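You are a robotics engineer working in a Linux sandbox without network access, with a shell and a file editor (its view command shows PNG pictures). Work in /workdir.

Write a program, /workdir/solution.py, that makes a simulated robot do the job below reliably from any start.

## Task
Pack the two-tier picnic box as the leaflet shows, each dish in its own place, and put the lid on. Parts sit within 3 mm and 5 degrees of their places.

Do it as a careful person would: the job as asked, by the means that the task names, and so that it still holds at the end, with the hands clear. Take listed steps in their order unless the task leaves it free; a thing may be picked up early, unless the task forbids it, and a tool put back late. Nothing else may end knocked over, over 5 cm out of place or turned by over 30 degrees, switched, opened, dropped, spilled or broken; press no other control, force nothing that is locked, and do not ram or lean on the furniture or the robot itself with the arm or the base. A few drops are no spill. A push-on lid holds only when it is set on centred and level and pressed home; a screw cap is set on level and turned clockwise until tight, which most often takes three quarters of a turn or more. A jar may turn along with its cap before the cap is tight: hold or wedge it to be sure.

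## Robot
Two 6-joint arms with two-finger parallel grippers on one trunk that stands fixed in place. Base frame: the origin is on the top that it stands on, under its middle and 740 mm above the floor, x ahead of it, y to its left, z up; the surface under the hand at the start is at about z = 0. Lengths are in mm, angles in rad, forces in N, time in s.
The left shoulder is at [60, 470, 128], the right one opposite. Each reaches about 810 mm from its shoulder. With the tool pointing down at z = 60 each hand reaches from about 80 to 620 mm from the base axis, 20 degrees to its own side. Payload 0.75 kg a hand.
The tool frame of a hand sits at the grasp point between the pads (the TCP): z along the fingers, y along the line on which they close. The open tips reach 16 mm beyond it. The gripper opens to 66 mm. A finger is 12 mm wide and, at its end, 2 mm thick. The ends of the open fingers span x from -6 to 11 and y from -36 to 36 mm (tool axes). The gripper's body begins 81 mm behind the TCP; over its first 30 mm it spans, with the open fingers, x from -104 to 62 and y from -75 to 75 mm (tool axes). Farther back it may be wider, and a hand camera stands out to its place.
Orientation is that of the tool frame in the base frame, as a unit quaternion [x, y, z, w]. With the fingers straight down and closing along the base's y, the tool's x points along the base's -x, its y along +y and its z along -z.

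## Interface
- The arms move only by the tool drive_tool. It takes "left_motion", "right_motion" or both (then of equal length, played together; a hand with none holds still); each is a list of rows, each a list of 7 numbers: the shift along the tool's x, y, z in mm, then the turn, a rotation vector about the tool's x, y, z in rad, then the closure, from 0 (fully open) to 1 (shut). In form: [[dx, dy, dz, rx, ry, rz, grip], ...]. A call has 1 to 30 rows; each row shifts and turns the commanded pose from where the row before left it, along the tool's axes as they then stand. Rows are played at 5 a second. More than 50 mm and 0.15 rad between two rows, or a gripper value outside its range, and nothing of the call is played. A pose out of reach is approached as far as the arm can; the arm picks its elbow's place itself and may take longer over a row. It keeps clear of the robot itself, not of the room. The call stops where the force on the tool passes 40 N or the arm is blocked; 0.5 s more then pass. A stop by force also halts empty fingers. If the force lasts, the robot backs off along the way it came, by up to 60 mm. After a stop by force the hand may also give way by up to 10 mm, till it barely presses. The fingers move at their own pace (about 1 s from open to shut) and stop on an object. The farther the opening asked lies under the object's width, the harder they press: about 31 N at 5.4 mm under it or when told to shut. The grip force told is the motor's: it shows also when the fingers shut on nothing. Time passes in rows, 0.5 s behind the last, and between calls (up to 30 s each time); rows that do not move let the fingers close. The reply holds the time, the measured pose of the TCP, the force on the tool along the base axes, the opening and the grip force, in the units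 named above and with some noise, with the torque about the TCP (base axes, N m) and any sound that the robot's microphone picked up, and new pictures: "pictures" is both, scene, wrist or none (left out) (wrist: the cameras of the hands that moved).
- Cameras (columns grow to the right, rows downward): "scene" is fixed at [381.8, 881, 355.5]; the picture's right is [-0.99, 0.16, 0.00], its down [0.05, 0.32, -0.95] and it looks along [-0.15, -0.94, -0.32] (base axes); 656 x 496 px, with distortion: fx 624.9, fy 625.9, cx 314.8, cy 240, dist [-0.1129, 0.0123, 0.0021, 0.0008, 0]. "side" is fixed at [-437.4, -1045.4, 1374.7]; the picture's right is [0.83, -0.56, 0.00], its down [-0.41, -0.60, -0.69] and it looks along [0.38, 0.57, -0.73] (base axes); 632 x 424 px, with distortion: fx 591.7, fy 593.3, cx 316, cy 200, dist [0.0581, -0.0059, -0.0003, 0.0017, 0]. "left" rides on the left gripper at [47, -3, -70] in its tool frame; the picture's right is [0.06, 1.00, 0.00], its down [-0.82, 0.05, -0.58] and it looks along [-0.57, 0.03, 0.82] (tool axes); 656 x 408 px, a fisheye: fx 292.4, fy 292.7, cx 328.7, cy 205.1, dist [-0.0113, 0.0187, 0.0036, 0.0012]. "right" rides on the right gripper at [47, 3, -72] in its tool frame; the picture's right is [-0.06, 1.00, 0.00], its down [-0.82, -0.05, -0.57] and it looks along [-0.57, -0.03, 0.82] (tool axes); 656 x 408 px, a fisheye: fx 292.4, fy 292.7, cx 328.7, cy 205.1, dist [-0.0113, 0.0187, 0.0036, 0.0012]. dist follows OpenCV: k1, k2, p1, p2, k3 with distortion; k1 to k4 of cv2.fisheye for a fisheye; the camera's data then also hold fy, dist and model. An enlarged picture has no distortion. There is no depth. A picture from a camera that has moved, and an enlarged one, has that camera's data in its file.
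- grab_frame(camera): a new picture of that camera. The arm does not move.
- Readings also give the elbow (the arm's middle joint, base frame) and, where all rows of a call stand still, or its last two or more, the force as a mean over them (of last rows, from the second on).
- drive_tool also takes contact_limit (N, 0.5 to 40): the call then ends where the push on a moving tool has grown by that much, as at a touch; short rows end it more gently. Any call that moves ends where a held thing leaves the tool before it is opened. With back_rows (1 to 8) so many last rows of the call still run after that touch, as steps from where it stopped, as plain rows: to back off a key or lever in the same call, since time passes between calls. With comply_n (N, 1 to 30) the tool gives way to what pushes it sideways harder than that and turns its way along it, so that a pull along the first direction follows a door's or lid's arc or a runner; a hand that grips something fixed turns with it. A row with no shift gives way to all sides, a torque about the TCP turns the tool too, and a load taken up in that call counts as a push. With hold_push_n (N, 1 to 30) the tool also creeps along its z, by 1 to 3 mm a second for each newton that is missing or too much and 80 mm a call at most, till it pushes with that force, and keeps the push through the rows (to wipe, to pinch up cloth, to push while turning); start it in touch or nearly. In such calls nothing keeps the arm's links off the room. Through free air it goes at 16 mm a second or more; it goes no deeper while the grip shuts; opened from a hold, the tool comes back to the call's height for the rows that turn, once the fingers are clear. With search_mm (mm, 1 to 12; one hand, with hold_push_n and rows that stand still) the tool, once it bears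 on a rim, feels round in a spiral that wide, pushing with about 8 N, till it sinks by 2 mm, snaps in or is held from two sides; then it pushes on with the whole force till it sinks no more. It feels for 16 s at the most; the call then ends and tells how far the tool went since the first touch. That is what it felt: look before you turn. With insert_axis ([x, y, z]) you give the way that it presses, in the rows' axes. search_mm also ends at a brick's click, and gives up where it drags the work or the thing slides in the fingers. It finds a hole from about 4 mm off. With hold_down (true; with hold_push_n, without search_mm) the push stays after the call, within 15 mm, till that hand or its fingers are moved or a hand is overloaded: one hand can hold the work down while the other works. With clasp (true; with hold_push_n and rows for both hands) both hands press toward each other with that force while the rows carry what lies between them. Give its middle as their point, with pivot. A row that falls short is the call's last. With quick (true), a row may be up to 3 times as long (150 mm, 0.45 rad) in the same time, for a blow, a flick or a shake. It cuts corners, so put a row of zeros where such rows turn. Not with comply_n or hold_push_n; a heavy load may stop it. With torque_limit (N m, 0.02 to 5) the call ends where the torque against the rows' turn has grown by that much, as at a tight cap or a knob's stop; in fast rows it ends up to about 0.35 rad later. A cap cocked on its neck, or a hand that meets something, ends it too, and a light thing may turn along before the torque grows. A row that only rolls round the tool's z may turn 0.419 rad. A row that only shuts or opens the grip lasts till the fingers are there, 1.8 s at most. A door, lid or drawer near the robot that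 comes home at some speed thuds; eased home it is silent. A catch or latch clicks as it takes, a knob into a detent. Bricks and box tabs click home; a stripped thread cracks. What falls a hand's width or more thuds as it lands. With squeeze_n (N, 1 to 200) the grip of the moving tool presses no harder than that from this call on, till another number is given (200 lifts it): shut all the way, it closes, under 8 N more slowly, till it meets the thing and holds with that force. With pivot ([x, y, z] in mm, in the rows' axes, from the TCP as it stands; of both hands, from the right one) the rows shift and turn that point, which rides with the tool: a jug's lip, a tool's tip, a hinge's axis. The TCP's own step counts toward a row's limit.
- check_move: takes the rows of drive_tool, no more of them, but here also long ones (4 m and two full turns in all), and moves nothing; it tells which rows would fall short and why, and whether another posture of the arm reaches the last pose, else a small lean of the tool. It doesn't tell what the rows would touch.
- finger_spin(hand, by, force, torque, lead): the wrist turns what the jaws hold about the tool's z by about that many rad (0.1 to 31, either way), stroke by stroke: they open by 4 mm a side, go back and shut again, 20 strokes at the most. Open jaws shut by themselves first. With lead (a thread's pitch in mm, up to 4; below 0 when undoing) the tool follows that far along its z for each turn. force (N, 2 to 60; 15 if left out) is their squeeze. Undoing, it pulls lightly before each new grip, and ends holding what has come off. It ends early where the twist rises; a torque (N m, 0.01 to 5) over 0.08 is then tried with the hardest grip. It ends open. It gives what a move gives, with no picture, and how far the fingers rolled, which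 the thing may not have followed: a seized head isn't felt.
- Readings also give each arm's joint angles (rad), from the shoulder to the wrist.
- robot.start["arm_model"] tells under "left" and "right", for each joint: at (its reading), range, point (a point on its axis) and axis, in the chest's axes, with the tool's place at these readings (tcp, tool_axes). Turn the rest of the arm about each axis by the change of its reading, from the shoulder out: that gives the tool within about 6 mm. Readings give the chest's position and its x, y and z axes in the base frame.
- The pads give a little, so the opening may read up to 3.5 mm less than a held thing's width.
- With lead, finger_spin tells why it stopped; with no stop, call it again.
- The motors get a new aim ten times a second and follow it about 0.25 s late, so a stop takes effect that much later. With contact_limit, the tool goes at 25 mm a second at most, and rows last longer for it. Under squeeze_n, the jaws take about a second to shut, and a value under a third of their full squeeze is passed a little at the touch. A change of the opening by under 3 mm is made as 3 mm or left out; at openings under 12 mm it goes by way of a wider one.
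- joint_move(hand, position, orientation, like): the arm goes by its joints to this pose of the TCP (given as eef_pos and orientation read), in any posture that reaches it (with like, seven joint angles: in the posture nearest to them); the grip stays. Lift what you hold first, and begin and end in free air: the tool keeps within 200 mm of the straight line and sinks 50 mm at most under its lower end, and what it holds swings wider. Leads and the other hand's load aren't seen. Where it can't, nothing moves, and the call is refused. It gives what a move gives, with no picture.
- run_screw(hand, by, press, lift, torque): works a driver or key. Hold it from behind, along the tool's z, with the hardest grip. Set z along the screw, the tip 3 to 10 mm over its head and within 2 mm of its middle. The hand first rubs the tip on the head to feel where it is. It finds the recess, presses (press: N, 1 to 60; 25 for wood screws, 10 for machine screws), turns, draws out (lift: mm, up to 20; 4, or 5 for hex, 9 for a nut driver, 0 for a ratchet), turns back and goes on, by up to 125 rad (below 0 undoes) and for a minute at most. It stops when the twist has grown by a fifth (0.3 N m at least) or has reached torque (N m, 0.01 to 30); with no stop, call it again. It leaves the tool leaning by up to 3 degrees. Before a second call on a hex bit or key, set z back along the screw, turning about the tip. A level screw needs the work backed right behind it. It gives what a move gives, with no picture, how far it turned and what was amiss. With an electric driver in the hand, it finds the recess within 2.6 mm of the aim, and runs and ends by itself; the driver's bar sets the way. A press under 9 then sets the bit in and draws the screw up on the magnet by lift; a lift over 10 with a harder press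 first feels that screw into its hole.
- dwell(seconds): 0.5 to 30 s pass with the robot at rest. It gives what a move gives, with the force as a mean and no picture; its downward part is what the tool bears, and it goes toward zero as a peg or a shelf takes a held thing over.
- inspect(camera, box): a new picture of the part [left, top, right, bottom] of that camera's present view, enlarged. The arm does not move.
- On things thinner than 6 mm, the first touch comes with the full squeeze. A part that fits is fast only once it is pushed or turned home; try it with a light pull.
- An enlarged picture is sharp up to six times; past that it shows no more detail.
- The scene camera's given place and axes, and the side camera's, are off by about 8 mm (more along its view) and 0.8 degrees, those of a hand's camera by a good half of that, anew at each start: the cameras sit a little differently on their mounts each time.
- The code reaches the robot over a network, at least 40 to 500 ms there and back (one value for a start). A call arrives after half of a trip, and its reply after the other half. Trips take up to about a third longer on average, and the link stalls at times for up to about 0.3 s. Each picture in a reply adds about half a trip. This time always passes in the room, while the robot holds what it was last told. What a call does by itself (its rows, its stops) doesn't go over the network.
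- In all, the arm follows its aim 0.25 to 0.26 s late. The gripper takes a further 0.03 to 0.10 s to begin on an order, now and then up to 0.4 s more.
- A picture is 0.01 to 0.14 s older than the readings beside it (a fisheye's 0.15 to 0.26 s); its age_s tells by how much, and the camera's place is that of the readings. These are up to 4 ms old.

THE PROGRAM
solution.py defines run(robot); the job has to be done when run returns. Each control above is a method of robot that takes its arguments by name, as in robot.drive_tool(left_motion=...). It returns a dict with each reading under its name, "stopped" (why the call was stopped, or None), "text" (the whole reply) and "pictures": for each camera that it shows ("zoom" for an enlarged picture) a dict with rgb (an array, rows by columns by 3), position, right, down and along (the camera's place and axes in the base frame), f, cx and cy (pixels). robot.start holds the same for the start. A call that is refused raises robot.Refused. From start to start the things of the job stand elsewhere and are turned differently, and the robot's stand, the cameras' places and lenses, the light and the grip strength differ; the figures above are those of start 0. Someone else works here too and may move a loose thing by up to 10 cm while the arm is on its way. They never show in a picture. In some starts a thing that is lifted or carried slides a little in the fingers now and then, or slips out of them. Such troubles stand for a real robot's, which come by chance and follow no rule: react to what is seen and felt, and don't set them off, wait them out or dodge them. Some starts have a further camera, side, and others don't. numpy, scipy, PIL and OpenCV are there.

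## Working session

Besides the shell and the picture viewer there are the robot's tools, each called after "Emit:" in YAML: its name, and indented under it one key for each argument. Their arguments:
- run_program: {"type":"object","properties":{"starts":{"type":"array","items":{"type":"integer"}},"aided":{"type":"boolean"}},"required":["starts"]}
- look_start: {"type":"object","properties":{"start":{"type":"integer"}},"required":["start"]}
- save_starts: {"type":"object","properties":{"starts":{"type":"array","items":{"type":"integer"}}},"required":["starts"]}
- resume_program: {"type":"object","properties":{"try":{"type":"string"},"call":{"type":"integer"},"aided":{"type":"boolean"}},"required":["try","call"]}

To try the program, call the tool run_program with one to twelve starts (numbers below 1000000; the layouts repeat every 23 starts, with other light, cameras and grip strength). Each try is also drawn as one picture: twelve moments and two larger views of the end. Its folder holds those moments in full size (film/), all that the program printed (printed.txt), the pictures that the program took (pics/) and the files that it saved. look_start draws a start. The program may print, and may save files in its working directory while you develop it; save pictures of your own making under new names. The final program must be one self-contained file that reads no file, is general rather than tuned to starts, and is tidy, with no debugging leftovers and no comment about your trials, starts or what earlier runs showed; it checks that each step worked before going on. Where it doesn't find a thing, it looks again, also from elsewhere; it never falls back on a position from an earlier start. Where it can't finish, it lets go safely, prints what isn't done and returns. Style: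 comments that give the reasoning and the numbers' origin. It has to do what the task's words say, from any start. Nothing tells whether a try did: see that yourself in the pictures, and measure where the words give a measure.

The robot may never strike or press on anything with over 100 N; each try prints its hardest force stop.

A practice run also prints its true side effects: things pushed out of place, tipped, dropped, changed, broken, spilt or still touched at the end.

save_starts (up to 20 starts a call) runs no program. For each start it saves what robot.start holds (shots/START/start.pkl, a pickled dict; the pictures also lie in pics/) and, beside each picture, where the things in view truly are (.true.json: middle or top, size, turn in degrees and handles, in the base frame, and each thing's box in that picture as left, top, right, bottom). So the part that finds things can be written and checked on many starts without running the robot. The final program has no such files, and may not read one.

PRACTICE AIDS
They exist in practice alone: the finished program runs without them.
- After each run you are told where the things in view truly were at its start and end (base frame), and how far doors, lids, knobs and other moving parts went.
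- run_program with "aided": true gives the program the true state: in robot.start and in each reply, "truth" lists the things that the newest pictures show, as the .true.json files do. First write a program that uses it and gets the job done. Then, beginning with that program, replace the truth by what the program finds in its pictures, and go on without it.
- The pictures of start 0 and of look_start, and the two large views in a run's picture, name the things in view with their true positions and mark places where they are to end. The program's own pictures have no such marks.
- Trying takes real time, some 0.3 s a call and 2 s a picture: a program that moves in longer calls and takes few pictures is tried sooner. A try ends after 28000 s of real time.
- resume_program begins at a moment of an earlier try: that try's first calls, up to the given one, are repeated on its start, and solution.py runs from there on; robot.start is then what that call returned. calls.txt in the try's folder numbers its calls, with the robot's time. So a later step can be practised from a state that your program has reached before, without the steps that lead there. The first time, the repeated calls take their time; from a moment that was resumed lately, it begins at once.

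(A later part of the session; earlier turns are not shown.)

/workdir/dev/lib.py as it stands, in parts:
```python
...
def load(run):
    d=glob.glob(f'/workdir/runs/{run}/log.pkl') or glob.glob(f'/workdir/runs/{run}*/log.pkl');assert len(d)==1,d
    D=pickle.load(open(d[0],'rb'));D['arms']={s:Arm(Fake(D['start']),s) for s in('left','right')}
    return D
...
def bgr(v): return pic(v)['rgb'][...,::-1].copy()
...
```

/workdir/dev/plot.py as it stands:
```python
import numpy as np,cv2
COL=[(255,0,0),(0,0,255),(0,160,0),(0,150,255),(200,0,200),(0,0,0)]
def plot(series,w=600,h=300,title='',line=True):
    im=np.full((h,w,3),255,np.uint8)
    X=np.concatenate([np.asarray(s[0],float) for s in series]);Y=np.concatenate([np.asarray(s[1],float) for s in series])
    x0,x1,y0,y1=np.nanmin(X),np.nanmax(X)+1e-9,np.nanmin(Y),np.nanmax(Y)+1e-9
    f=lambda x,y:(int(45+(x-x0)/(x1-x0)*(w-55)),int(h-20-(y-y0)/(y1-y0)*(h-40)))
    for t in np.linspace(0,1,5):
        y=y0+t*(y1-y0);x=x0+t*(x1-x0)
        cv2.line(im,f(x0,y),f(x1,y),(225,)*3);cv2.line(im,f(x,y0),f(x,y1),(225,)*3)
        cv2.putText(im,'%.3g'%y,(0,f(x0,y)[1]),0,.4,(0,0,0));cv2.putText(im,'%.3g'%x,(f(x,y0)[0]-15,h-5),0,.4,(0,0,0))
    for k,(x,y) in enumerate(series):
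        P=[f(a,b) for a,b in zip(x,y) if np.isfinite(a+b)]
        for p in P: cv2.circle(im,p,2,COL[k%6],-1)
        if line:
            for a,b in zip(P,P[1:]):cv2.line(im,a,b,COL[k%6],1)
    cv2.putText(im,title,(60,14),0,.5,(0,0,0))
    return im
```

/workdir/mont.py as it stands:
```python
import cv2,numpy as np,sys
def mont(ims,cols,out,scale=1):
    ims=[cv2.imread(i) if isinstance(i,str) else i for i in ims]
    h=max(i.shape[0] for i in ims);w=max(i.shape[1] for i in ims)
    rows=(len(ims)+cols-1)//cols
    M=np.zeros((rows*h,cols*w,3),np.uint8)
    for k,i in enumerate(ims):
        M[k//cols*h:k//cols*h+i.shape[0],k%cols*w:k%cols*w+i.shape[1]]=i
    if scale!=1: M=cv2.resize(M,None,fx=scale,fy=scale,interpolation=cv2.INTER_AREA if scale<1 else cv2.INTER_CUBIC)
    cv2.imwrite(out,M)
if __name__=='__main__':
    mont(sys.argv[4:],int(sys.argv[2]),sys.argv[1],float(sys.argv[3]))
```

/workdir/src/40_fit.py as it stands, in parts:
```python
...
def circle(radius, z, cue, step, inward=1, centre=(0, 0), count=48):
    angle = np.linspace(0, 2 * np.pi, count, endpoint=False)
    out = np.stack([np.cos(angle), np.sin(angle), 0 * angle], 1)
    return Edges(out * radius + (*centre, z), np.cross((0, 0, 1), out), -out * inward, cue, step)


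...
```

```bash
cd /workdir && cat src/40_fit.py src/50_things.py
```

```text
# ---------------------------------------------------------------------------
# Fitting a thing's edges to pictures
# ---------------------------------------------------------------------------

class Edges:
    """Points on a thing's edges, in its own frame.

    along is each edge's direction, and upward points across it to the side on
    which the cue (a function of the colours) is the higher, by at least step.
    """

    def __init__(self, points, along, upward, cue, step):
        self.points = np.array(points, float).reshape(-1, 3)
        self.along = np.broadcast_to(along, self.points.shape)
        self.upward = np.broadcast_to(upward, self.points.shape)
        self.cue, self.step = cue, step

    def find(self, view, T, reach):
        """Seek the edges within reach pixels of where they would show with the thing at T.

        Returns the pixels found, the edges' normals in the picture, and for each
        point whether it is in view and whether an edge was found for it.
        """
        expected = view.pixels(apply(T, self.points))
        tangent = unit(view.pixels(apply(T, self.points + 0.1 * self.along)) - expected)
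        normal = tangent[:, ::-1] * (1, -1)
        uphill = view.pixels(apply(T, self.points + 0.1 * self.upward)) - expected
        normal *= np.sign(np.sum(uphill * normal, 1))[:, None]
        offsets = np.arange(-reach - 1.5, reach + 1.51, 0.5)
        across = expected[:, None] + offsets[None, :, None] * normal[:, None]
        profile = view.sample(view.cue(self.cue), across)
        rise = profile[:, 4:] - profile[:, :-4]
        offsets = offsets[2:-2]
        # Of two edges that are alike, the nearer is the likelier.
        best = np.argmax((rise * (1 - 0.4 * (offsets / reach) ** 2))[:, 1:-1], 1) + 1
        each = np.arange(len(best))
        for _ in range(2):
            best = np.clip(best + np.argmax(rise[each[:, None], best[:, None] + (-1, 0, 1)], 1) - 1,
                           1, len(offsets) - 2)
        before, peak, after = (rise[each, best + k] for k in (-1, 0, 1))
        vertex = 0.5 * (before - after) / np.minimum(before - 2 * peak + after, -1e-6)
        found = expected + (offsets[best] + 0.5 * np.clip(vertex, -1, 1))[:, None] * normal
        in_view = view.sees(expected)
        return found, normal, in_view, in_view & view.sees(found) & (peak > self.step)


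def rectangle(length, width, z, cue, step, inward=1):
    """A level rectangle with points 4 mm apart, which leave out its corners."""
    points, along, upward = [], [], []
    for axis, size, other in ((0, length, width), (1, width, length)):
        for side in (-1, 1):
            for place in np.arange(-size / 2 + 3, size / 2 - 2.9, 4):
                points.append(np.eye(3)[axis] * place + np.eye(3)[1 - axis] * side * other / 2 + (0, 0, z))
                along.append(np.eye(3)[axis])
                upward.append(-np.eye(3)[1 - axis] * side * inward)
    return Edges(points, along, upward, cue, step)


def circle(radius, z, cue, step, inward=1, centre=(0, 0), count=48):
    angle = np.linspace(0, 2 * np.pi, count, endpoint=False)
    out = np.stack([np.cos(angle), np.sin(angle), 0 * angle], 1)
    return Edges(out * radius + (*centre, z), np.cross((0, 0, 1), out), -out * inward, cue, step)


@dataclass
class Fit:
    pose: np.ndarray
    count: int          # edge points that agree with the pose
    share: float        # of those in view
    covariance: np.ndarray  # of the pose, along and about the thing's axes


BLOOM = 0.3     # pixels
ON_A_LEVEL = (20, 20, 0.5, 1e-3, 1e-3, 0.3)
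ANYHOW = (20, 20, 20, 0.3, 0.3, 0.3)


def fit(views, model, guess, doubt, reaches=(12, 8, 5, 3, 2.5), agree=1.3):
    """Refine a thing's pose until its edges lie on those in the pictures.

    model(eye) lists the edges as seen from a point of the thing's frame; doubt
    is how far the guess may be off, along and about the thing's own axes.
    """
    # A seventh unknown: blur makes bright parts look larger, by some tenths of a pixel.
    T, doubt = guess, np.r_[doubt, 0.3]
    sizes = [0.01] * 3 + [1e-4] * 3
    nudges = [pose(d[:3], d[3:]) for d in np.diag(sizes)]
    for reach in reaches:
        sets = [(view, edges.points, *edges.find(view, T, reach))
                for view in views for edges in model(apply(inv(T), view.pose[:3, 3]))]
        in_view, usable = (np.concatenate([s[k] for s in sets]) for k in (4, 5))

        def misses(T):
            return np.concatenate([np.sum((found - view.pixels(apply(T, points))) * normal, 1)
                                   for view, points, found, normal, _, _ in sets]) + BLOOM

        miss = misses(T)
        slopes = np.stack([(miss - misses(T @ nudge)) / size for nudge, size in zip(nudges, sizes)]
                          + [np.ones(len(miss))], 1)
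        so_far, step = np.r_[twist(inv(guess) @ T), 0], np.zeros(7)
        for scale in np.maximum(reach / np.array([1, 2, 3, 3]), 1.5):
            weight = usable / (1 + ((miss - slopes @ step) / scale) ** 2) ** 2
            normal_matrix = slopes.T @ (slopes * weight[:, None]) + np.diag(doubt ** -2)
            step = np.linalg.solve(normal_matrix, slopes.T @ (weight * miss) - so_far / doubt ** 2)
        T = T @ pose(step[:3], step[3:6])
    count = int(np.sum(usable & (np.abs(miss - slopes @ step) < agree)))
    return Fit(T, count, count / max(in_view.sum(), 1), inv(normal_matrix)[:6, :6])


def search(view, kind, z, centre, half, yaws=None, count=1, step=2.0):
    """The likeliest places of a thing that stands on the level z, best first, as (score, pose).

    kind.pattern(mean) scores all places at once, from 0 to 1. mean(cue, points)
    gives it the cue's mean over these points of the thing's top.
    """
    border, size = int(kind.radius / step) + 9, 2 * int(half / step) + 1
    ticks = step * (np.arange(size + 2 * border) - border - size // 2)
    x, y = np.meshgrid(centre[0] + ticks, centre[1] + ticks, indexing="ij")
    pixels = view.pixels(np.stack([x, y, np.full_like(x, z + kind.top)], -1))
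    seen = view.sees(pixels)
    plans = {}

    def mean(cue, points, yaw):
        if cue not in plans:
            plans[cue] = np.float32([view.sample(view.cue(cue), pixels) * seen, seen])
        total = np.zeros((2, size, size), np.float32)
        for i, j in np.rint(points @ spin(yaw)[:2, :2].T / step).astype(int) + border:
            total += plans[cue][:, i:i + size, j:j + size]
        return np.where(total[1] > len(points) / 2, total[0] / np.maximum(total[1], 1), np.nan)

    yaws = kind.yaws if yaws is None else yaws
    scores = np.nan_to_num([kind.pattern(lambda cue, points: mean(cue, points, yaw)) for yaw in yaws])
    score, turn = np.max(scores, 0), np.argmax(scores, 0)
    x, y = x[border:-border, border:-border], y[border:-border, border:-border]
    places = []
    while len(places) < count and score.max() > kind.least_score:
        i = np.unravel_index(score.argmax(), score.shape)
        places.append((float(score[i]), flat(x[i], y[i], z, yaws[turn[i]])))
        score[np.hypot(x - x[i], y - y[i]) < 24] = 0
    return places


def ring(inner, outer, centre=(0, 0), count=40):
    """Points spread evenly over a ring, each a golden angle on from the last."""
    radius, angle = np.sqrt(np.linspace(inner ** 2, outer ** 2, count)), 2.39996 * np.arange(count)
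    return np.stack([radius * np.cos(angle), radius * np.sin(angle)], 1) + centre


def patch(u, v, half_u, half_v, counts=(3, 3)):
    return np.array([(u + a, v + b) for a in np.linspace(-half_u, half_u, counts[0])
                     for b in np.linspace(-half_v, half_v, counts[1])])


def frame(size, outside):
    """Points round a rectangle, this far outside it."""
    return rectangle(size[0] + 2 * outside, size[1] + 2 * outside, 0, None, None).points[::4, :2]

# ---------------------------------------------------------------------------
# Colour cues
# ---------------------------------------------------------------------------

def ramp(value, low, high):
    return np.clip((value - low) / (high - low), 0, 1)


def hue(r, g, b):
    """In degrees: red is 0, yellow 60 and green 120."""
    return np.degrees(np.arctan2(np.sqrt(3) * (g - b), 2 * r - g - b))


def saturation(r, g, b):
    high = np.maximum(np.maximum(r, g), b)
    return (high - np.minimum(np.minimum(r, g), b)) / (high + 8)


def shade(least_hue, most_hue, least_saturation):
    """A cue that is 1 on these hues and falls to 0 within 8 degrees, or as the colour pales."""
    def cue(r, g, b):
        h = hue(r, g, b)
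        return (ramp(h, least_hue - 8, least_hue) * ramp(h, most_hue + 8, most_hue)
                * ramp(saturation(r, g, b), least_saturation / 2, least_saturation))
    return cue


def redness(r, g, b):
    return r - (g + b) / 2


def greenness(r, g, b):
    return g - (r + b) / 2


def yellowness(r, g, b):
    return (r + g) / 2 - b


def brightness(r, g, b):
    return (r + g) / 2


def darkness(r, g, b):
    return -g


is_red, is_orange, is_gold = shade(-8, 8, 0.2), shade(19, 34, 0.35), shade(40, 62, 0.12)
is_bean_green, is_green = shade(85, 105, 0.45), shade(85, 135, 0.18)


def is_maroon(r, g, b):
    return shade(-15, 5, 0.28)(r, g, b) * ramp(saturation(r, g, b), 0.72, 0.6) * ramp(r, 200, 165)


def is_pale(r, g, b):
    return ramp(r, 140, 180) * ramp(np.abs(r - g), 35, 20)


# ---------------------------------------------------------------------------
# The things. Each has its origin in the middle of its underside and its length
# along x. Sizes were measured in enlarged pictures.
# ---------------------------------------------------------------------------

INNER = (186.0, 146.0)
OUTER = (196.0, 156.0)


class Kind:
    """What the program knows of a kind of thing."""
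    yaws = [0.0]        # turns under which it is sought
    least_score = 0.3   # of its pattern
    least_share = 0.6   # of its edges that have to be found


class Tier(Kind):
    radius = 126
    yaws = np.arange(-180, 0, 4) * DEG

    def __init__(self, name, top, red_inside):
        self.name, self.top, self.red_inside = name, top, red_inside

    def pattern(self, mean):
        if self.red_inside:
            return mean(is_red, frame(INNER, -4)) - mean(is_red, frame(INNER, 3))
        return mean(is_red, frame(INNER, 2.5)) - mean(is_red, frame(INNER, -5))

    def edges(self, eye):
        # The rim's outer edge is lost in reflections; the inner one always parts red from black.
        return [rectangle(*INNER, self.top, redness, 12, 1 if self.red_inside else -1)]


class Cup(Kind):
    top, radius = 34, 26

    def __init__(self, name, filling, cue, edge_radius, edge_height):
        self.name, self.filling, self.cue = name, filling, cue
        self.edge_radius, self.edge_height = edge_radius, edge_height

    def pattern(self, mean):
        if self.filling is is_pale:     # as pale as the table may be, so the green cup has to tell
            return mean(is_pale, ring(0, 20)) * np.sqrt(mean(is_green, ring(23, 27)))
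        return mean(self.filling, ring(0, 22)) * (1 - mean(self.filling, ring(27, 34))) ** 2

    def edges(self, eye):
        return [circle(self.edge_radius, self.edge_height, self.cue, 10)]


class Roll(Kind):
    name, top, radius = "sushi roll", 28, 18
    least_score = 0.1

    def pattern(self, mean):
        rice = mean(brightness, ring(11, 15))
        filling = mean(yellowness, ring(0, 8)) - np.abs(mean(yellowness, ring(11, 15)))
        return (ramp(filling, 0, 50) * ramp(rice, 110, 160) * ramp(mean(is_green, ring(0, 9)), 0, 0.08)
                * ramp(1 - mean(brightness, ring(16.5, 19)) / rice, 0, 0.3))

    def edges(self, eye):
        return [circle(16.6, self.top, brightness, 10)]


def outline_of(profile, eye):
    """The two corners of a convex profile at which it turns away from the eye, in the profile's plane."""
    sight, to_middle = profile - eye, profile.mean(0) - eye
    angle = np.arctan2(to_middle[0] * sight[:, 1] - to_middle[1] * sight[:, 0], sight @ to_middle)
    return profile[[angle.argmin(), angle.argmax()]]


def line(start, end, upward, cue, step, spacing=3):
    count = int(np.linalg.norm(np.subtract(end, start)) / spacing) + 1
    return Edges(np.linspace(start, end, count), unit(np.subtract(end, start)), upward, cue, step)


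class Barrel(Kind):
    name, top, radius = "rice barrel", 31, 26
    yaws = np.arange(-90, 90, 7.5) * DEG
    least_score, least_share = 0.15, 0.5
    band = 10.0     # half the width of the strip of nori

    def __init__(self):
        # The cross-section is a square with well-rounded corners.
        angle = np.linspace(0, 2 * np.pi, 240, endpoint=False)
        out = np.stack([np.cos(angle), np.sin(angle)], 1)
        self.profile = (out / np.sum(np.abs(out) ** 3, 1, keepdims=True) ** (1 / 3)) * (16, 15.5) + (0, 15.5)

    def pattern(self, mean):
        nori = np.max([mean(brightness, patch(0, v, 7, 4)) for v in (-9, 0, 9)], 0)
        rice = np.min([mean(brightness, patch(u, v, 3.5, 4)) for u in (-17, 17) for v in (-6, 6)], 0)
        coloured = mean(saturation, patch(0, 0, 20, 9, (5, 3)))
        return ramp(1 - nori / rice, 0, 0.8) * ramp(coloured, 0.3, 0.2) * ramp(rice, 110, 160)

    def edges(self, eye):
        profile = self.profile[::6]
        tangent = unit(np.roll(profile, -1, 0) - np.roll(profile, 1, 0))
        facing = np.sum(unit(eye[1:] - profile) * tangent[:, ::-1] * (1, -1), 1) > 0.35
        edges = [Edges(np.insert(profile[facing], 0, side * self.band, 1), np.insert(tangent[facing], 0, 0, 1),
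                       (side, 0, 0), brightness, 12) for side in (-1, 1)]
        # The nori's outline shows on the white tray, that of the rice on the black floor.
        for y, z in outline_of(self.profile, eye[1:]):
            out = np.array([0, y, z - 15.5])
            edges.append(line((-8, y, z), (8, y, z), out, brightness, 12, 2))
            edges += [line((side * 11.5, y, z), (side * 15.5, y, z), -out, brightness, 25, 2) for side in (-1, 1)]
        return edges


class Divider(Kind):
    top, thickness = 38, 4
    yaws = np.arange(-180, 0, 2) * DEG
    least_share = 0.45

    def __init__(self, name, length, colour, cue):
        self.name, self.length, self.colour, self.cue = name, length, colour, cue
        self.radius = length / 2

    def pattern(self, mean):
        end = self.length / 2
        along = [mean(self.colour, patch(u, 0, half, 0, (8, 1))) for u, half in ((9 - end, 7), (0, end - 20), (end - 9, 7))]
        past = [mean(self.colour, patch(u, 0, 4, 0, (4, 1))) for u in (-end - 7, end + 7)]
        beside = [mean(self.colour, patch(0, v, end, 0, (16, 1))) for v in (-5, 5)]
        return np.prod(along, 0) * (1 - np.min(past, 0)) * (1 - 0.5 * np.max(past, 0)) * (1 - 0.8 * np.min(beside, 0))

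    def edges(self, eye):
        """The outline of the slab: the edges between a face that shows and one that does not."""
        half, middle = np.array([self.length, self.thickness, self.top]) / 2, np.array([0, 0, self.top / 2])
        edges = []
        for axis, a, b in ((0, 1, 2), (1, 2, 0), (2, 0, 1)):
            for side_a in (-1, 1):
                for side_b in (-1, 1):
                    if (side_a * (eye - middle)[a] > half[a]) != (side_b * (eye - middle)[b] > half[b]):
                        out = side_a * np.eye(3)[a] + side_b * np.eye(3)[b]
                        run = np.eye(3)[axis] * (half[axis] - 1)
                        edges.append(line(middle + out * half - run, middle + out * half + run, -out,
                                          self.cue, 8, (4, 1, 2)[axis]))
        return edges


class Lid(Kind):
    name, top, radius = "lid", 14, 126
    yaws = np.arange(-180, 0, 3) * DEG
    least_score = 0.1
    flowers = [(-50, 30), (50, -30)]

    def pattern(self, mean):
        score = 1
        for centre in self.flowers:
            petals = mean(brightness, ring(8, 17, centre))
            score = (score * np.sqrt(ramp(1 - mean(brightness, ring(24, 30, centre)) / petals, 0, 0.6))
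                     * np.sqrt(ramp(mean(redness, ring(0, 5, centre)) - mean(redness, ring(8, 17, centre)), 0, 60)))
        return score * ramp(mean(saturation, frame(OUTER, -10)), 0.3, 0.2)

    def edges(self, eye):
        return [circle(5.5, self.top, darkness, 10, centre=centre, count=24) for centre in self.flowers]


BLACK, RED = Tier("black tier", 52, True), Tier("red tier", 58, False)
LONG_GOLD = Divider("long gold divider", 185, is_gold, yellowness)
SHORT_GOLD = Divider("short gold divider", 145, is_gold, yellowness)
GREEN = Divider("green divider", 185, is_green, greenness)
POTATO = Cup("potato salad cup", is_pale, lambda r, g, b: r, 23.5, 29)
CARROT = Cup("carrot salad cup", is_orange, lambda r, g, b: r - b, 24.5, 33)
BLACK_BEAN = Cup("black bean cup", is_maroon, darkness, 25, 33)
GREEN_BEAN = Cup("green bean cup", is_bean_green, lambda r, g, b: g - r, 23.5, 29)
ROLL, BARREL, LID = Roll(), Barrel(), Lid()
```

```bash
cd /workdir && cat src/60_calibrate.py dev/rec.py dev/lib.py dev/e8.py dev/t11.py
```

```text
# ---------------------------------------------------------------------------
# Calibration
# ---------------------------------------------------------------------------

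CAMERA_IN_TOOL = (47, 0, -72)


def aim_camera(target, heading, distance, dip, lean=0.0, cant=0.0):
    """The tool's pose that has the camera this far from the target, looking down by dip."""
    T = hand(heading, lean, cant)
    sight = np.array([np.cos(heading) * np.cos(dip), np.sin(heading) * np.cos(dip), -np.sin(dip)])
    return shift(*(np.array(target) - distance * sight - apply(T, CAMERA_IN_TOOL))) @ T


# Heading (toward the other arm), distance, dip, lean and cant of the views. The
# turns and leans are what tells the joints' errors apart.
CALIBRATION_VIEWS = [(0, 210, 62, 0, 0), (-25, 190, 58, 5, 15), (45, 170, 60, 0, -10),
                     (90, 200, 58, 15, 0), (130, 210, 58, 0, -15), (90, 170, 70, -8, 12),
                     (60, 250, 48, 25, 0), (30, 190, 72, -10, 10)]
# How far off the joints' zeros (rad) and the camera's mount (mm, rad) tend to be:
# the 2 to 6 degrees by which the tool is misread come from the wrist.
CALIBRATION_DOUBT = np.array([0.02, 0.01, 0.01, 0.05, 0.05, 0.05, 4, 4, 7, 0.008, 0.008, 0.008])


def solve_calibration(arms, sightings):
    """Fit the arms' errors so that all sightings (arm, view, fit) show the tier in one place.

    Returns that place and how badly the sightings disagree, in standard deviations.
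    """
    # Edges are found to about 0.3 pixels; 0.2 mm and 0.5 mrad stay unexplained in any case.
    floor = np.diag([0.2] * 3 + [5e-4] * 3) ** 2
    weights = [np.linalg.cholesky(inv(0.3 ** 2 * f.covariance + floor)).T for _, _, f in sightings]
    in_camera = [inv(view.pose) @ f.pose for _, view, f in sightings]

    def unpack(x):
        errors = x[3:].reshape(len(arms), -1) * CALIBRATION_DOUBT
        return flat(x[0], x[1], 0, x[2]), {arm: (e[:6], pose(e[6:9], e[9:])) for arm, e in zip(arms, errors)}

    def misses(x):
        tier, errors = unpack(x)
        return np.concatenate([x[3:]] + [
            weight @ twist(inv(arm.true_camera(view.q, view.stated, *errors[arm]) @ seen) @ tier)
            for (arm, view, _), weight, seen in zip(sightings, weights, in_camera)])

    first = sightings[0][2].pose
    solution = least_squares(misses, np.r_[first[:2, 3], yaw_of(first), np.zeros(12 * len(arms))],
                             x_scale="jac")
    tier, errors = unpack(solution.x)
    for arm in arms:
        arm.offsets, arm.mount = errors[arm]
    return tier, solution.fun[12 * len(arms):].std()


def sight_tier(arm, centre):
    """Picture the empty black tier from several sides; returns the sightings."""
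    sightings = []
    for heading, distance, dip, lean, cant in CALIBRATION_VIEWS:
        T = aim_camera((*centre, BLACK.top), -arm.sign * heading * DEG, distance, dip * DEG,
                       lean * DEG, -arm.sign * cant * DEG)
        if not arm.reaches(T):
            continue
        arm.move(T, rest=2)
        view = arm.look()
        for _, guess in search(view, BLACK, 0, centre, 60, np.arange(-120, -59, 4) * DEG):
            found = fit([view], BLACK.edges, guess, ANYHOW, (25, 16, 10, 6, 4, 3, 2.5))
            if found.count > 70 and found.share > 0.85:
                sightings.append((arm, view, found))
    return sightings


import pickle, time, os
class Rec:
    """dev: logs calls"""
    def __init__(s,robot):
        s._r=robot;s.start=robot.start;s.Refused=robot.Refused;s.log=[];s.n=0
        s.note(robot.start)
    def note(s,r):
        s.last_truth=r.get('truth') or getattr(s,'last_truth',None)
    def __getattr__(s,name):
        def f(**k):
            r=getattr(s._r,name)(**k);s.n+=1;s.note(r)
            s.log.append((s.n,name,k,{a:b for a,b in r.items() if a not in('pictures','arm_model')}))
            return r
        return f
VIEWS=[];TAG=['']
_view_of=Arm.view_of
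def _logged_view_of(arm,picture):
    view=_view_of(arm,picture)
    p=dict(picture);p['rgb']=cv2.imencode('.png',p['rgb'])[1]
    view.index=len(VIEWS)
    VIEWS.append(dict(tag=TAG[0],side=arm.side,picture=p,pose=view.pose,q=view.q,stated=view.stated,tool=view.tool,width=arm.width,call=arm.robot.n,truth=arm.robot.last_truth,offsets=arm.offsets,mount=arm.mount,gains=arm.gains))
    return view
Arm.view_of=_logged_view_of
def snap(arm,tag,box=None):
    TAG[0]=tag
    return arm.view_of(arm.robot.grab_frame(camera=arm.side)['pictures'][arm.side] if box is None else arm.robot.inspect(camera=arm.side,box=[int(b) for b in box])['pictures']['zoom'])
def zoom(arm,tag,point,half):
    v=snap(arm,tag+'/wide');u=v.pixels(point);u=np.clip(u,half,[655-half,407-half])
    return snap(arm,tag,[u[0]-half,u[1]-half,u[0]+half,u[1]+half])
def dump(robot,**more):
    st={k:v for k,v in robot.start.items() if k!='pictures'}
    pickle.dump(dict(views=VIEWS,log=robot.log,start=st,**more),open('log.pkl','wb'))
import sys,glob,pickle
sys.path.insert(0,'/workdir');sys.path.insert(0,'/workdir/dev')
for f in sorted(glob.glob('/workdir/src/[1-9]*.py')): exec(compile(open(f).read(),f,'exec'))
from mont import mont
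from plot import plot
np.set_printoptions(suppress=True,linewidth=220,precision=2)
class Fake:
    def __init__(s,start): s.start=start
def load(run):
    d=glob.glob(f'/workdir/runs/{run}/log.pkl') or glob.glob(f'/workdir/runs/{run}*/log.pkl');assert len(d)==1,d
    D=pickle.load(open(d[0],'rb'));D['arms']={s:Arm(Fake(D['start']),s) for s in('left','right')}
    return D
def pic(v):
    p=dict(v['picture']);p['rgb']=cv2.imdecode(p['rgb'],1);return p
def bgr(v): return pic(v)['rgb'][...,::-1].copy()
def mk(D,v):
    a=D['arms'][v['side']];a.q=v['q'];a.width=v['width'];a.offsets=v['offsets'];a.mount=v['mount'];a.gains=v.get('gains',a.gains);return a.view_of(pic(v))
def tagged(D,tag): return [v for v in D['views'] if v['tag']==tag]
def dots(im,uv,col=(255,0,0),k=1,r=1):
    for u in np.reshape(uv,(-1,2)):
        if abs(u).max()<3000: cv2.circle(im,tuple(((u+.5)*k-.5).round().astype(int).tolist()),r,col,-1)
    return im

def dataset():
    for s in(0,1,2,3,5,6,7,9,10,11):
        D=load(f'014_start{s}');D['s']=s
        for v in tagged(D,'cal'): l=[u for u in D['views'] if u['side']==v['side']][-1];v['offsets']=l['offsets'];v['mount']=l['mount']
        for v in tagged(D,'survey')[1::3]: D['arms'][v['side']].gains=mk(D,v).grey_gains()
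        w=mk(D,tagged(D,'cal')[0]);T=fit([w],BLACK.edges,flat(340,0,0,-np.pi/2),ON_A_LEVEL,(25,16,10,6,4,3)).pose
        D['off']=T@inv(flat(340,0,0,-np.pi/2));D['tier']=T
        yield D
def true_poses(D,truth,name=None):
    for t in truth:
        if name is None or name in t['name']:
            yield t['name'],D['off']@flat(*t['centre'][:2],t['foot_top_z'][0],(t['yaw']+(90 if 'barrel' in t['name'] else 0))*DEG)
def overlay(w,im,model,T,k=3,half=None,reach=3,centre=None):
    im=cv2.resize(im,None,fx=k,fy=k,interpolation=cv2.INTER_CUBIC);U=[]
    for e in model(apply(inv(T),w.pose[:3,3])):
        f,n,iv,ok=e.find(w,T,reach);u=w.pixels(apply(T,e.points));good=ok&(np.abs(((f-u)*n).sum(1))<1)
        dots(im,u[good],(0,255,0),k);dots(im,u[~good&iv],(255,0,0),k);dots(im,f[ok&~good],(0,255,255),k);U.append(u)
    if half:
        c=(np.vstack(U).mean(0) if centre is None else np.array(centre))*k;im=cv2.getRectSubPix(im,tuple(int(2*h*k) for h in np.broadcast_to(half,2)),tuple(map(float,c)))
    return im
def run(robot):
    robot=Rec(robot)
    try: body(robot)
    finally: dump(robot)
def body(robot):
    A={s:Arm(robot,s) for s in('left','right')};L,R=A['left'],A['right']
    park={s:shift(230,a.sign*400,280)@hand(0) for s,a in A.items()}
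    for s,a in A.items(): a.synchronise(park[s])
    S=[];TAG[0]='cal'
    for s,a in A.items():
        S+=sight_tier(a,(338,0));a.move(park[s])
    tier,bad=solve_calibration([L,R],S);print(twist(tier)[[0,1,5]].round(2),round(bad,2),len(S))
    truth={}
    def go(a,T,tag):
        if not a.reaches(T): return False
        a.move(T,rest=2);snap(a,tag)
        for t in robot.last_truth: truth[(t['name'],round(t['centre'][0]/30),round(t['centre'][1]/30))]=t
        return True
    for a in(R,L):
        for x,y,z in[(270,300,340),(130,300,340),(140,60,300)][:3 if a is R else 2]:
            go(a,aim_camera((x,a.sign*y,0),0,z,90*DEG,-15*DEG),'survey')
        seen={}
        for t in list(truth.values()):
            n=t['name'];P=(*t['centre'][:2],t['foot_top_z'][1])
            if (a is R)!=('cup' in n or 'red' in n or 'long' in n): continue
            seen[n]=seen.get(n,0)+1
            if seen[n]>2 or n in('green divider','short gold divider'):continue
            hd=np.arctan2(P[1]-a.shoulder[1],P[0]-60)
            if 'tier' in n or 'lid' in n: go(a,aim_camera(P,t['yaw']*DEG+(np.pi if a is R else 0),210,68*DEG,-5*DEG),n)
            elif 'long' in n:
                go(a,aim_camera(P,t['yaw']*DEG+np.pi,210,68*DEG,-5*DEG),n);go(a,aim_camera(P,t['yaw']*DEG+np.pi/2,200,78*DEG,-5*DEG),n)
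            else: go(a,aim_camera(P,hd*.6,165,82*DEG,-5*DEG),n)
        a.move(park[a.side])
exec(open('dev/lib.py').read())
import time
K={k.name:k for k in(RED,LONG_GOLD,SHORT_GOLD,GREEN,POTATO,CARROT,BLACK_BEAN,GREEN_BEAN,ROLL,BARREL)};K['black lid']=LID
only=sys.argv[1:] 
st={}
for D in dataset():
    allt=list(true_poses(D,D['start']['truth']))
    for v in D['views']:
        if v['tag']=='cal':continue
        w=mk(D,v)
        for name,k in K.items():
            if only and not any(o in name for o in only):continue
            if v['tag']!='survey' and v['tag']!=name and not('divider' in name and 'divider' in v['tag']):continue
            if (v['side']=='left')!=(k in(ROLL,BARREL,LID)):continue
            G=[g for n,g in true_poses(D,v['truth']+D['start']['truth']) if n==name]
            if not G:continue
            t=time.time();c=w.pose[:2,3]+(30,0) if v['tag']=='survey' else min(G,key=lambda g:np.linalg.norm(g[:2,3]-w.pose[:2,3]))[:2,3]+(7,-5)
            res=search(w,k,G[0][2,3],c,200 if v['tag']=='survey' else 50,count=6 if k in(ROLL,BARREL) else 2);t=time.time()-t
            S=st.setdefault((name,v['tag']=='survey'),dict(hit=[],false=[],err=[],t=[],found=set(),share=[]));S['t'].append(t)
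            for sc,T in res:
                g=min(G,key=lambda g:np.linalg.norm(g[:2,3]-T[:2,3]));f=fit([w],k.edges,T,ON_A_LEVEL,(8,5,3,2.5))
                if np.linalg.norm(g[:2,3]-T[:2,3])<12:
                    e=twist(inv(g)@f.pose);S['hit'].append(sc);S['share'].append(f.share);S['found'].add((D['s'],*g[:2,3].round()))
                    S['err'].append([*e[:2],0 if len(k.yaws)==1 else wrap(e[5],np.pi)/DEG])
                else:S['false'].append((round(sc,2),round(f.share,2),D['s'],T[:2,3].round().tolist()))
for k,S in sorted(st.items()):
    e=np.array(S['err']).reshape(-1,3)
    print(k,'n',len(S['found']),'t%.1f'%max(S['t']),*([] if not len(e) else['score',np.percentile(S['hit'],[0,20,50]),'share',np.percentile(S['share'],[0,20,50]),'err',e.mean(0),e.std(0)]),'false',len(S['false']),sorted(S['false'])[::-1][:2])
```

```bash
cd /workdir && python3 - <<'E'
import re
p='src/50_things.py';s=open(p).read()
s=s.replace('lambda r, g, b: r, 23.5, 29','lambda r, g, b: r, 23.9, 29').replace('r - b, 24.5, 33','r - b, 23.9, 33').replace('darkness, 25, 33','darkness, 24.7, 33').replace('g - r, 23.5, 29','g - r, 23.9, 29')
s=s.replace('circle(16.6,','circle(16.7,').replace('band = 10.0','band = 9.0').replace('[(-50, 30), (50, -30)]','[(-52, 32), (52, -32)]').replace('circle(5.5, self.top','circle(5, self.top')
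open(p,'w').write(s)
E
python3 dev/t11.py; ls v | head -80; ls runs runs/014_start3 runs/013_start4
```

```text
('black bean cup', False) n 10 t0.0 score [0.95 0.98 0.99] share [1. 1. 1.] err [-0.33 -0.1   0.  ] [0.75 0.49 0.  ] false 3 [(0.52, np.float64(0.26), 9, [319.0, -151.0]), (0.38, np.float64(0.2), 11, [249.0, -187.0])]
('black bean cup', True) n 10 t0.0 score [0.72 0.87 0.94] share [0.61 0.95 1.  ] err [-0.24  0.66  0.  ] [2.21 2.73 0.  ] false 38 [(0.71, np.float64(0.29), 3, [315.0, -148.0]), (0.69, np.float64(0.5), 10, [314.0, -163.0])]
('black lid', False) n 10 t0.2 score [0.18 0.42 0.53] share [1. 1. 1.] err [2.15 0.05 0.09] [0.91 0.98 0.32] false 0 []
('black lid', True) n 10 t0.5 score [0.25 0.36 0.52] share [1. 1. 1.] err [ 1.02 -0.63  0.13] [1.01 1.51 0.3 ] false 7 [(0.12, np.float64(0.6), 7, [131.0, 144.0]), (0.12, np.float64(0.58), 5, [333.0, 233.0])]
('carrot salad cup', False) n 10 t0.0 score [0.94 0.97 0.99] share [1. 1. 1.] err [-0.02  0.41  0.  ] [0.77 0.95 0.  ] false 0 []
('carrot salad cup', True) n 10 t0.0 score [0.8  0.96 0.99] share [1. 1. 1.] err [0.68 0.21 0.  ] [1.42 1.36 0.  ] false 22 [(0.59, np.float64(0.38), 7, [204.0, -4.0]), (0.57, np.float64(0.3), 5, [195.0, -3.0])]
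('green bean cup', False) n 10 t0.0 score [0.98 0.98 0.98] share [1. 1. 1.] err [-0.34 -0.13  0.  ] [0.68 1.04 0.  ] false 0 []
('green bean cup', True) n 10 t0.0 score [0.92 0.96 0.98] share [1. 1. 1.] err [-0.33 -0.29  0.  ] [1.26 1.36 0.  ] false 2 [(0.41, np.float64(1.0), 5, [103.0, -255.0]), (0.39, np.float64(1.0), 1, [122.0, -254.0])]
('green divider', False) n 10 t0.1 score [0.8  0.91 0.99] share [0.79 0.91 1.  ] err [ 0.09  0.21 -0.15] [1.1  0.6  0.28] false 0 []
('green divider', True) n 10 t0.2 score [0.95 0.95 0.99] share [0.79 0.88 0.98] err [ 0.68 -0.19 -0.12] [0.91 0.45 0.29] false 2 [(0.39, np.float64(0.15), 6, [100.0, -144.0]), (0.33, np.float64(0.14), 6, [92.0, -118.0])]
('long gold divider', False) n 10 t0.1 score [0.59 0.85 0.95] share [0.67 0.73 0.9 ] err [-0.    0.58 -0.16] [1.17 0.57 0.28] false 0 []
('long gold divider', True) n 8 t0.2 score [0.43 0.82 0.89] share [0.61 0.79 0.82] err [ 0.55  0.55 -0.1 ] [0.94 0.56 0.31] false 0 []
('potato salad cup', False) n 10 t0.0 score [0.47 0.57 0.61] share [1. 1. 1.] err [-0.5  -0.24  0.  ] [1.16 0.81 0.  ] false 6 [(0.42, np.float64(0.11), 0, [182.0, -288.0]), (0.33, np.float64(0.15), 9, [255.0, -302.0])]
('potato salad cup', True) n 10 t0.0 score [0.37 0.44 0.51] share [1. 1. 1.] err [-0.82 -0.34  0.  ] [1.77 0.88 0.  ] false 30 [(0.56, np.float64(0.2), 3, [163.0, -319.0]), (0.51, np.float64(0.15), 2, [182.0, -320.0])]
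('red tier', False) n 6 t0.2 score [0.59 0.79 0.84] share [0.99 0.99 1.  ] err [-0.45 -0.29 -0.09] [0.55 0.76 0.21] false 14 [(0.59, np.float64(0.54), 5, [320.0, -245.0]), (0.58, np.float64(0.55), 0, [333.0, -266.0])]
('red tier', True) n 7 t0.2 score [0.43 0.53 0.67] share [0.88 0.99 1.  ] err [-0.01 -1.08  0.02] [0.88 1.26 0.25] false 48 [(0.67, np.float64(0.65), 9, [365.0, -167.0]), (0.61, np.float64(0.6), 9, [410.0, -239.0])]
('rice barrel', False) n 20 t0.0 score [0.58 0.66 0.74] share [0.62 0.74 0.77] err [ 0.33 -0.09 -0.06] [1.26 0.65 0.33] false 37 [(0.65, np.float64(0.27), 5, [366.0, 342.0]), (0.62, np.float64(0.21), 11, [366.0, 324.0])]
('rice barrel', True) n 28 t0.1 score [0.29 0.4  0.53] share [0.67 0.75 0.78] err [-0.07 -0.15  0.18] [1.86 0.87 0.59] false 67 [(0.84, np.float64(0.23), 5, [364.0, 340.0]), (0.82, np.float64(0.3), 9, [352.0, 407.0])]
('short gold divider', False) n 10 t0.1 score [0.69 0.75 0.92] share [0.69 0.72 0.78] err [-0.1   0.76 -0.1 ] [0.89 0.35 0.3 ] false 29 [(0.76, np.float64(0.66), 11, [150.0, 6.0]), (0.58, np.float64(0.64), 0, [137.0, -25.0])]
('short gold divider', True) n 0 t0.2 false 16 [(0.61, np.float64(0.57), 9, [173.0, -7.0]), (0.53, np.float64(0.87), 11, [150.0, 6.0])]
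('sushi roll', False) n 20 t0.0 score [0.47 0.73 0.78] share [1. 1. 1.] err [-0.04 -0.09  0.  ] [0.97 0.79 0.  ] false 0 []
('sushi roll', True) n 31 t0.0 score [0.1  0.3  0.46] share [0.4  0.5  0.73] err [0.75 0.08 0.  ] [1.49 1.62 0.  ] false 0 []
010_start3.png
010_start8.png
a.png
b.png
f_left.png
f_right.png
runs:
003_start2
004_start2
005_start5
006_start2
007_start0
007_start1
007_start3
008_start3
009_start3
010_start3
010_start8
011_start4
012_start4
013_start4
014_start0
014_start1
014_start10
014_start11
014_start2
014_start3
014_start5
014_start6
014_start7
014_start9

runs/013_start4:
calls.txt
film
film.png
log.pkl
pics
printed.txt
solution.py

runs/014_start3:
calls.txt
film
film.png
log.pkl
pics
printed.txt
solution.py
```

View /workdir/start0/pics/000_side.png

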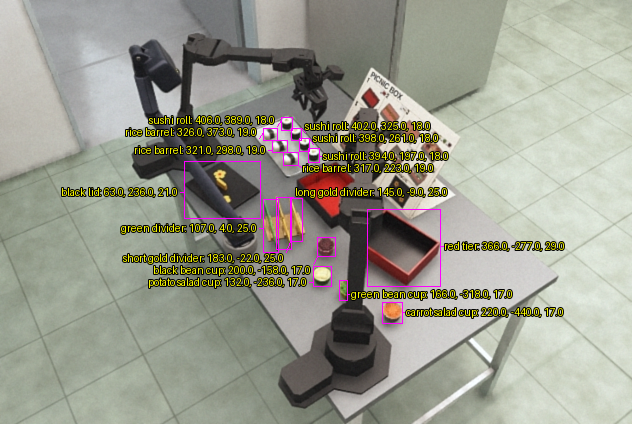

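View /workdir/start0/pics/000_scene.png

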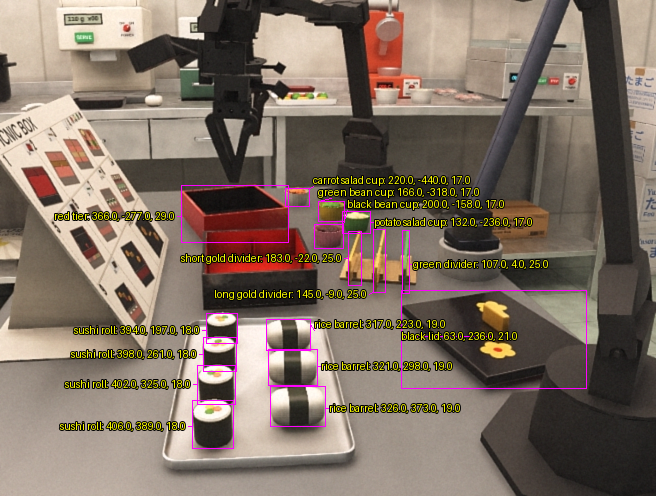

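```bash
cd /workdir && python3 - <<'E'
import json,glob,pickle,numpy as np
for s in range(23):
    T={}
    for f in glob.glob(f'shots/{s}/pics/*.true.json')+glob.glob(f'shots/{s}/*.true.json'):
        d=json.load(open(f))
        L=d if isinstance(d,list) else d.get('things',d)
        for t in L: T[(t['name'],round(t['centre'][0]),round(t['centre'][1]))]=t
    o=[]
    for n in('red tier','black lid','green divider','long gold','short gold','potato','carrot','black bean','green bean'):
        for k,t in T.items():
            if n in k[0]: o.append(f"{n[:3]}{n.split()[-1][0]} {k[1]},{k[2]}"+(f",{t['yaw']:.0f}" if 'cup' not in k[0] else ''))
    b=sorted((k[2],k[1],round(t['yaw'])) for k,t in T.items() if 'barrel' in k[0]);r=sorted((k[2],k[1]) for k,t in T.items() if 'roll' in k[0])
    print(s,' | '.join(o),'B',b[0],b[-1],'R',r[0],r[-1])
print(list(T.values())[0])
E
cat runs/014_start3/printed.txt | tail -30; python3 - <<'E'
exec(open('/workdir/dev/lib.py').read())
D=load('013_start4');print([(i,v['tag']) for i,v in enumerate(D['views'])])
E
```

```text
0 redt 366,-277,-76 | blal 63,236,-79 | gred 107,4,-109 | long 145,-9,-109 | shog 183,-22,-109 | potp 132,-236 | carc 220,-440 | blab 200,-158 | greb 166,-318 B (223, 317, -90) (373, 326, -92) R (197, 394) (389, 406)
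1 redt 371,-274,-79 | blal 67,245,-91 | gred 123,28,-77 | long 162,37,-77 | shog 201,46,-77 | potp 93,-124 | carc 210,-316 | blab 206,-164 | greb 125,-272 B (196, 300, -94) (344, 322, -96) R (164, 376) (354, 403)
2 redt 380,-249,-79 | blal 148,251,-102 | gred 100,29,-115 | long 136,12,-115 | shog 172,-5,-115 | potp 126,-198 | carc 78,-321 | blab 208,-119 | greb 225,-323 B (231, 353, -86) (381, 353, -88) R (210, 432) (402, 432)
3 redt 381,-231,-101 | blal 113,244,-90 | gred 125,-5,-94 | long 165,-8,-94 | shog 205,-11,-94 | potp 102,-194 | carc 307,-461 | blab 225,-170 | greb 209,-318 B (196, 332, -82) (345, 323, -84) R (180, 413) (371, 400)
4 redt 355,-272,-69 | blal 146,251,-93 | gred 123,15,-73 | long 161,27,-73 | shog 199,38,-73 | potp 98,-171 | carc 327,-468 | blab 196,-145 | greb 158,-327 B (215, 333, -76) (362, 306, -78) R (209, 415) (397, 380)
5 redt 349,-257,-75 | blal 122,248,-99 | gred 136,30,-97 | long 175,25,-97 | shog 215,20,-97 | potp 184,-282 | carc 248,-457 | blab 136,-159 | greb 107,-275 B (248, 306, -92) (397, 322, -94) R (218, 382) (409, 403)
6 redt 388,-226,-95 | blal 107,244,-61 | gred 119,-12,-108 | long 157,-25,-108 | shog 195,-37,-108 | potp 216,-294 | carc 95,-328 | blab 186,-164 | greb 91,-211 B (201, 329, -76) (349, 303, -78) R (195, 410) (384, 377)
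7 redt 358,-255,-93 | blal 114,255,-72 | gred 132,9,-80 | long 171,16,-80 | shog 211,23,-80 | potp 198,-287 | carc 192,-383 | blab 207,-138 | greb 110,-222 B (214, 323, -88) (364, 327, -90) R (190, 401) (382, 407)
8 redt 366,-271,-92 | blal 78,223,-86 | gred 141,-17,-91 | long 181,-17,-91 | shog 221,-18,-91 | potp 215,-232 | carc 224,-434 | blab 175,-159 | greb 168,-315 B (180, 306, -86) (330, 306, -88) R (159, 385) (351, 385)
9 redt 385,-223,-89 | blal 121,227,-90 | gred 127,13,-91 | long 167,12,-91 | shog 207,12,-91 | potp 208,-276 | carc 90,-331 | blab 256,-153 | greb 101,-247 B (237, 333, -75) (385, 304, -77) R (232, 415) (421, 377)
10 redt 351,-260,-109 | blal 81,236,-88 | gred 104,3,-77 | long 143,11,-77 | shog 182,20,-77 | potp 192,-286 | carc 98,-303 | blab 180,-157 | greb 87,-213 B (238, 310, -89) (388, 318, -91) R (213, 388) (405, 398)
11 redt 338,-257,-82 | blal 113,223,-80 | gred 113,-14,-88 | long 153,-13,-88 | shog 193,-12,-88 | potp 118,-228 | carc 308,-412 | blab 199,-157 | greb 152,-314 B (225, 308, -91) (374, 322, -93) R (197, 385) (388, 403)
12 redt 381,-266,-98 | blal 121,240,-84 | gred 122,22,-93 | long 162,20,-93 | shog 202,17,-93 | potp 236,-186 | carc 202,-367 | blab 140,-164 | greb 116,-330 B (238, 301, -95) (386, 324, -97) R (205, 376) (395, 405)
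13 redt 354,-263,-104 | blal 139,250,-96 | gred 114,-4,-70 | long 152,9,-70 | shog 189,22,-70 | potp 185,-255 | carc 136,-351 | blab 200,-150 | greb 105,-221 B (188, 295, -87) (338, 296, -89) R (166, 373) (358, 375)
14 redt 357,-244,-88 | blal 169,258,-89 | gred 87,12,-99 | long 127,6,-99 | shog 166,0,-99 | potp 211,-276 | carc 219,-363 | blab 125,-139 | greb 93,-308 B (217, 333, -83) (367, 325, -85) R (200, 413) (392, 403)
15 redt 350,-242,-94 | blal 97,243,-74 | gred 144,-7,-84 | long 184,-3,-84 | shog 223,1,-84 | potp 213,-289 | carc 263,-460 | blab 147,-163 | greb 129,-253 B (244, 333, -91) (394, 345, -93) R (217, 410) (408, 426)
16 redt 348,-270,-99 | blal 143,249,-67 | gred 136,-8,-82 | long 176,-2,-82 | shog 215,4,-82 | potp 200,-242 | carc 299,-440 | blab 142,-156 | greb 168,-318 B (240, 338, -84) (390, 333, -86) R (222, 418) (413, 412)
17 redt 380,-281,-99 | blal 166,269,-107 | gred 95,-35,-96 | long 135,-39,-96 | shog 175,-44,-96 | potp 110,-191 | carc 237,-413 | blab 200,-160 | greb 193,-315 B (234, 340, -85) (384, 337, -87) R (215, 420) (407, 416)
18 redt 354,-281,-77 | blal 120,229,-89 | gred 131,-27,-80 | long 170,-20,-80 | shog 209,-13,-80 | potp 211,-257 | carc 268,-469 | blab 149,-169 | greb 109,-259 B (223, 322, -92) (372, 337, -94) R (194, 398) (385, 418)
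19 redt 338,-237,-97 | blal 157,231,-95 | gred 112,-5,-109 | long 150,-18,-109 | shog 188,-31,-109 | potp 107,-159 | carc 194,-446 | blab 191,-161 | greb 188,-316 B (240, 318, -83) (390, 309, -85) R (224, 398) (416, 387)
20 redt 356,-239,-99 | blal 92,252,-105 | gred 123,13,-93 | long 163,10,-93 | shog 203,8,-93 | potp 207,-264 | carc 261,-411 | blab 142,-161 | greb 121,-250 B (214, 338, -74) (360, 307, -76) R (210, 420) (397, 380)
21 redt 366,-284,-95 | blal 129,218,-91 | gred 92,8,-97 | long 132,3,-97 | shog 172,-2,-97 | potp 172,-250 | carc 207,-434 | blab 199,-154 | greb 213,-325 B (204, 349, -86) (354, 349, -88) R (183, 428) (375, 428)
22 redt 360,-263,-118 | blal 145,210,-89 | gred 135,-11,-106 | long 173,-22,-106 | shog 212,-32,-106 | potp 86,-160 | carc 327,-465 | blab 172,-170 | greb 117,-303 B (207, 344, -77) (356, 321, -79) R (199, 425) (389, 396)
{'name': 'red tier', 'centre': [360.0, -263.0, 29.0], 'size': [196.0, 156.0, 58.0], 'yaw': -118.0, 'tilt': 0, 'foot_top_z': [0.0, 58.0], 'box': [-12, -9, 137, 192]}
[337.71  -6.76  -1.59] 1.42 14
[(0, 'cal'), (1, 'cal'), (2, 'cal'), (3, 'cal'), (4, 'cal'), (5, 'cal'), (6, 'cal'), (7, 'cal'), (8, 'cal'), (9, 'cal'), (10, 'cal'), (11, 'cal'), (12, 'cal'), (13, 'cal'), (14, 'p3/wide'), (15, 'p3'), (16, 'p4/wide'), (17, 'p4'), (18, 'p8/wide'), (19, 'p8'), (20, 'p7/wide'), (21, 'p7'), (22, 'p5/wide'), (23, 'p5'), (24, 'p9/wide'), (25, 'p9'), (26, 'ribS/wide'), (27, 'ribS'), (28, 'ribS2/wide'), (29, 'ribS2'), (30, 'ribL2/wide'), (31, 'ribL2'), (32, 'finger0/wide'), (33, 'finger0'), (34, 'finger90/wide'), (35, 'finger90'), (36, 'finger45/wide'), (37, 'finger45'), (38, 'open50'), (39, 'open36'), (40, 'open20'), (41, 'open4')]
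```

```bash
cd /workdir && python3 - <<'E'
exec(open('/workdir/dev/lib.py').read())
D=load('013_start4');V=D['views']
ims=[cv2.resize(bgr(V[i]),(500,500)) for i in(15,17,23,25,27,29)]
cv2.imwrite('v/a.png',np.vstack([np.hstack(ims[:3]),np.hstack(ims[3:])]))
D=load('014_start3');V=[v for v in D['views'] if v['tag']!='cal'];print([(v['side'],v['tag']) for v in V])
ims=[bgr(v) for v in V if v['tag'] in('survey','red tier','long gold divider','black lid')][:9]
while len(ims)<9: ims.append(ims[0]*0)
cv2.imwrite('v/b.png',np.vstack([np.hstack(ims[i:i+3]) for i in(0,3,6)]))
E
cat mont.py
```

```text
[('right', 'survey'), ('right', 'survey'), ('right', 'survey'), ('right', 'red tier'), ('right', 'long gold divider'), ('right', 'long gold divider'), ('right', 'black bean cup'), ('right', 'green bean cup'), ('right', 'potato salad cup'), ('right', 'carrot salad cup'), ('left', 'survey'), ('left', 'survey'), ('left', 'black lid'), ('left', 'rice barrel'), ('left', 'rice barrel'), ('left', 'sushi roll'), ('left', 'sushi roll')]
import cv2,numpy as np,sys
def mont(ims,cols,out,scale=1):
    ims=[cv2.imread(i) if isinstance(i,str) else i for i in ims]
    h=max(i.shape[0] for i in ims);w=max(i.shape[1] for i in ims)
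    rows=(len(ims)+cols-1)//cols
    M=np.zeros((rows*h,cols*w,3),np.uint8)
    for k,i in enumerate(ims):
        M[k//cols*h:k//cols*h+i.shape[0],k%cols*w:k%cols*w+i.shape[1]]=i
    if scale!=1: M=cv2.resize(M,None,fx=scale,fy=scale,interpolation=cv2.INTER_AREA if scale<1 else cv2.INTER_CUBIC)
    cv2.imwrite(out,M)
if __name__=='__main__':
    mont(sys.argv[4:],int(sys.argv[2]),sys.argv[1],float(sys.argv[3]))
```

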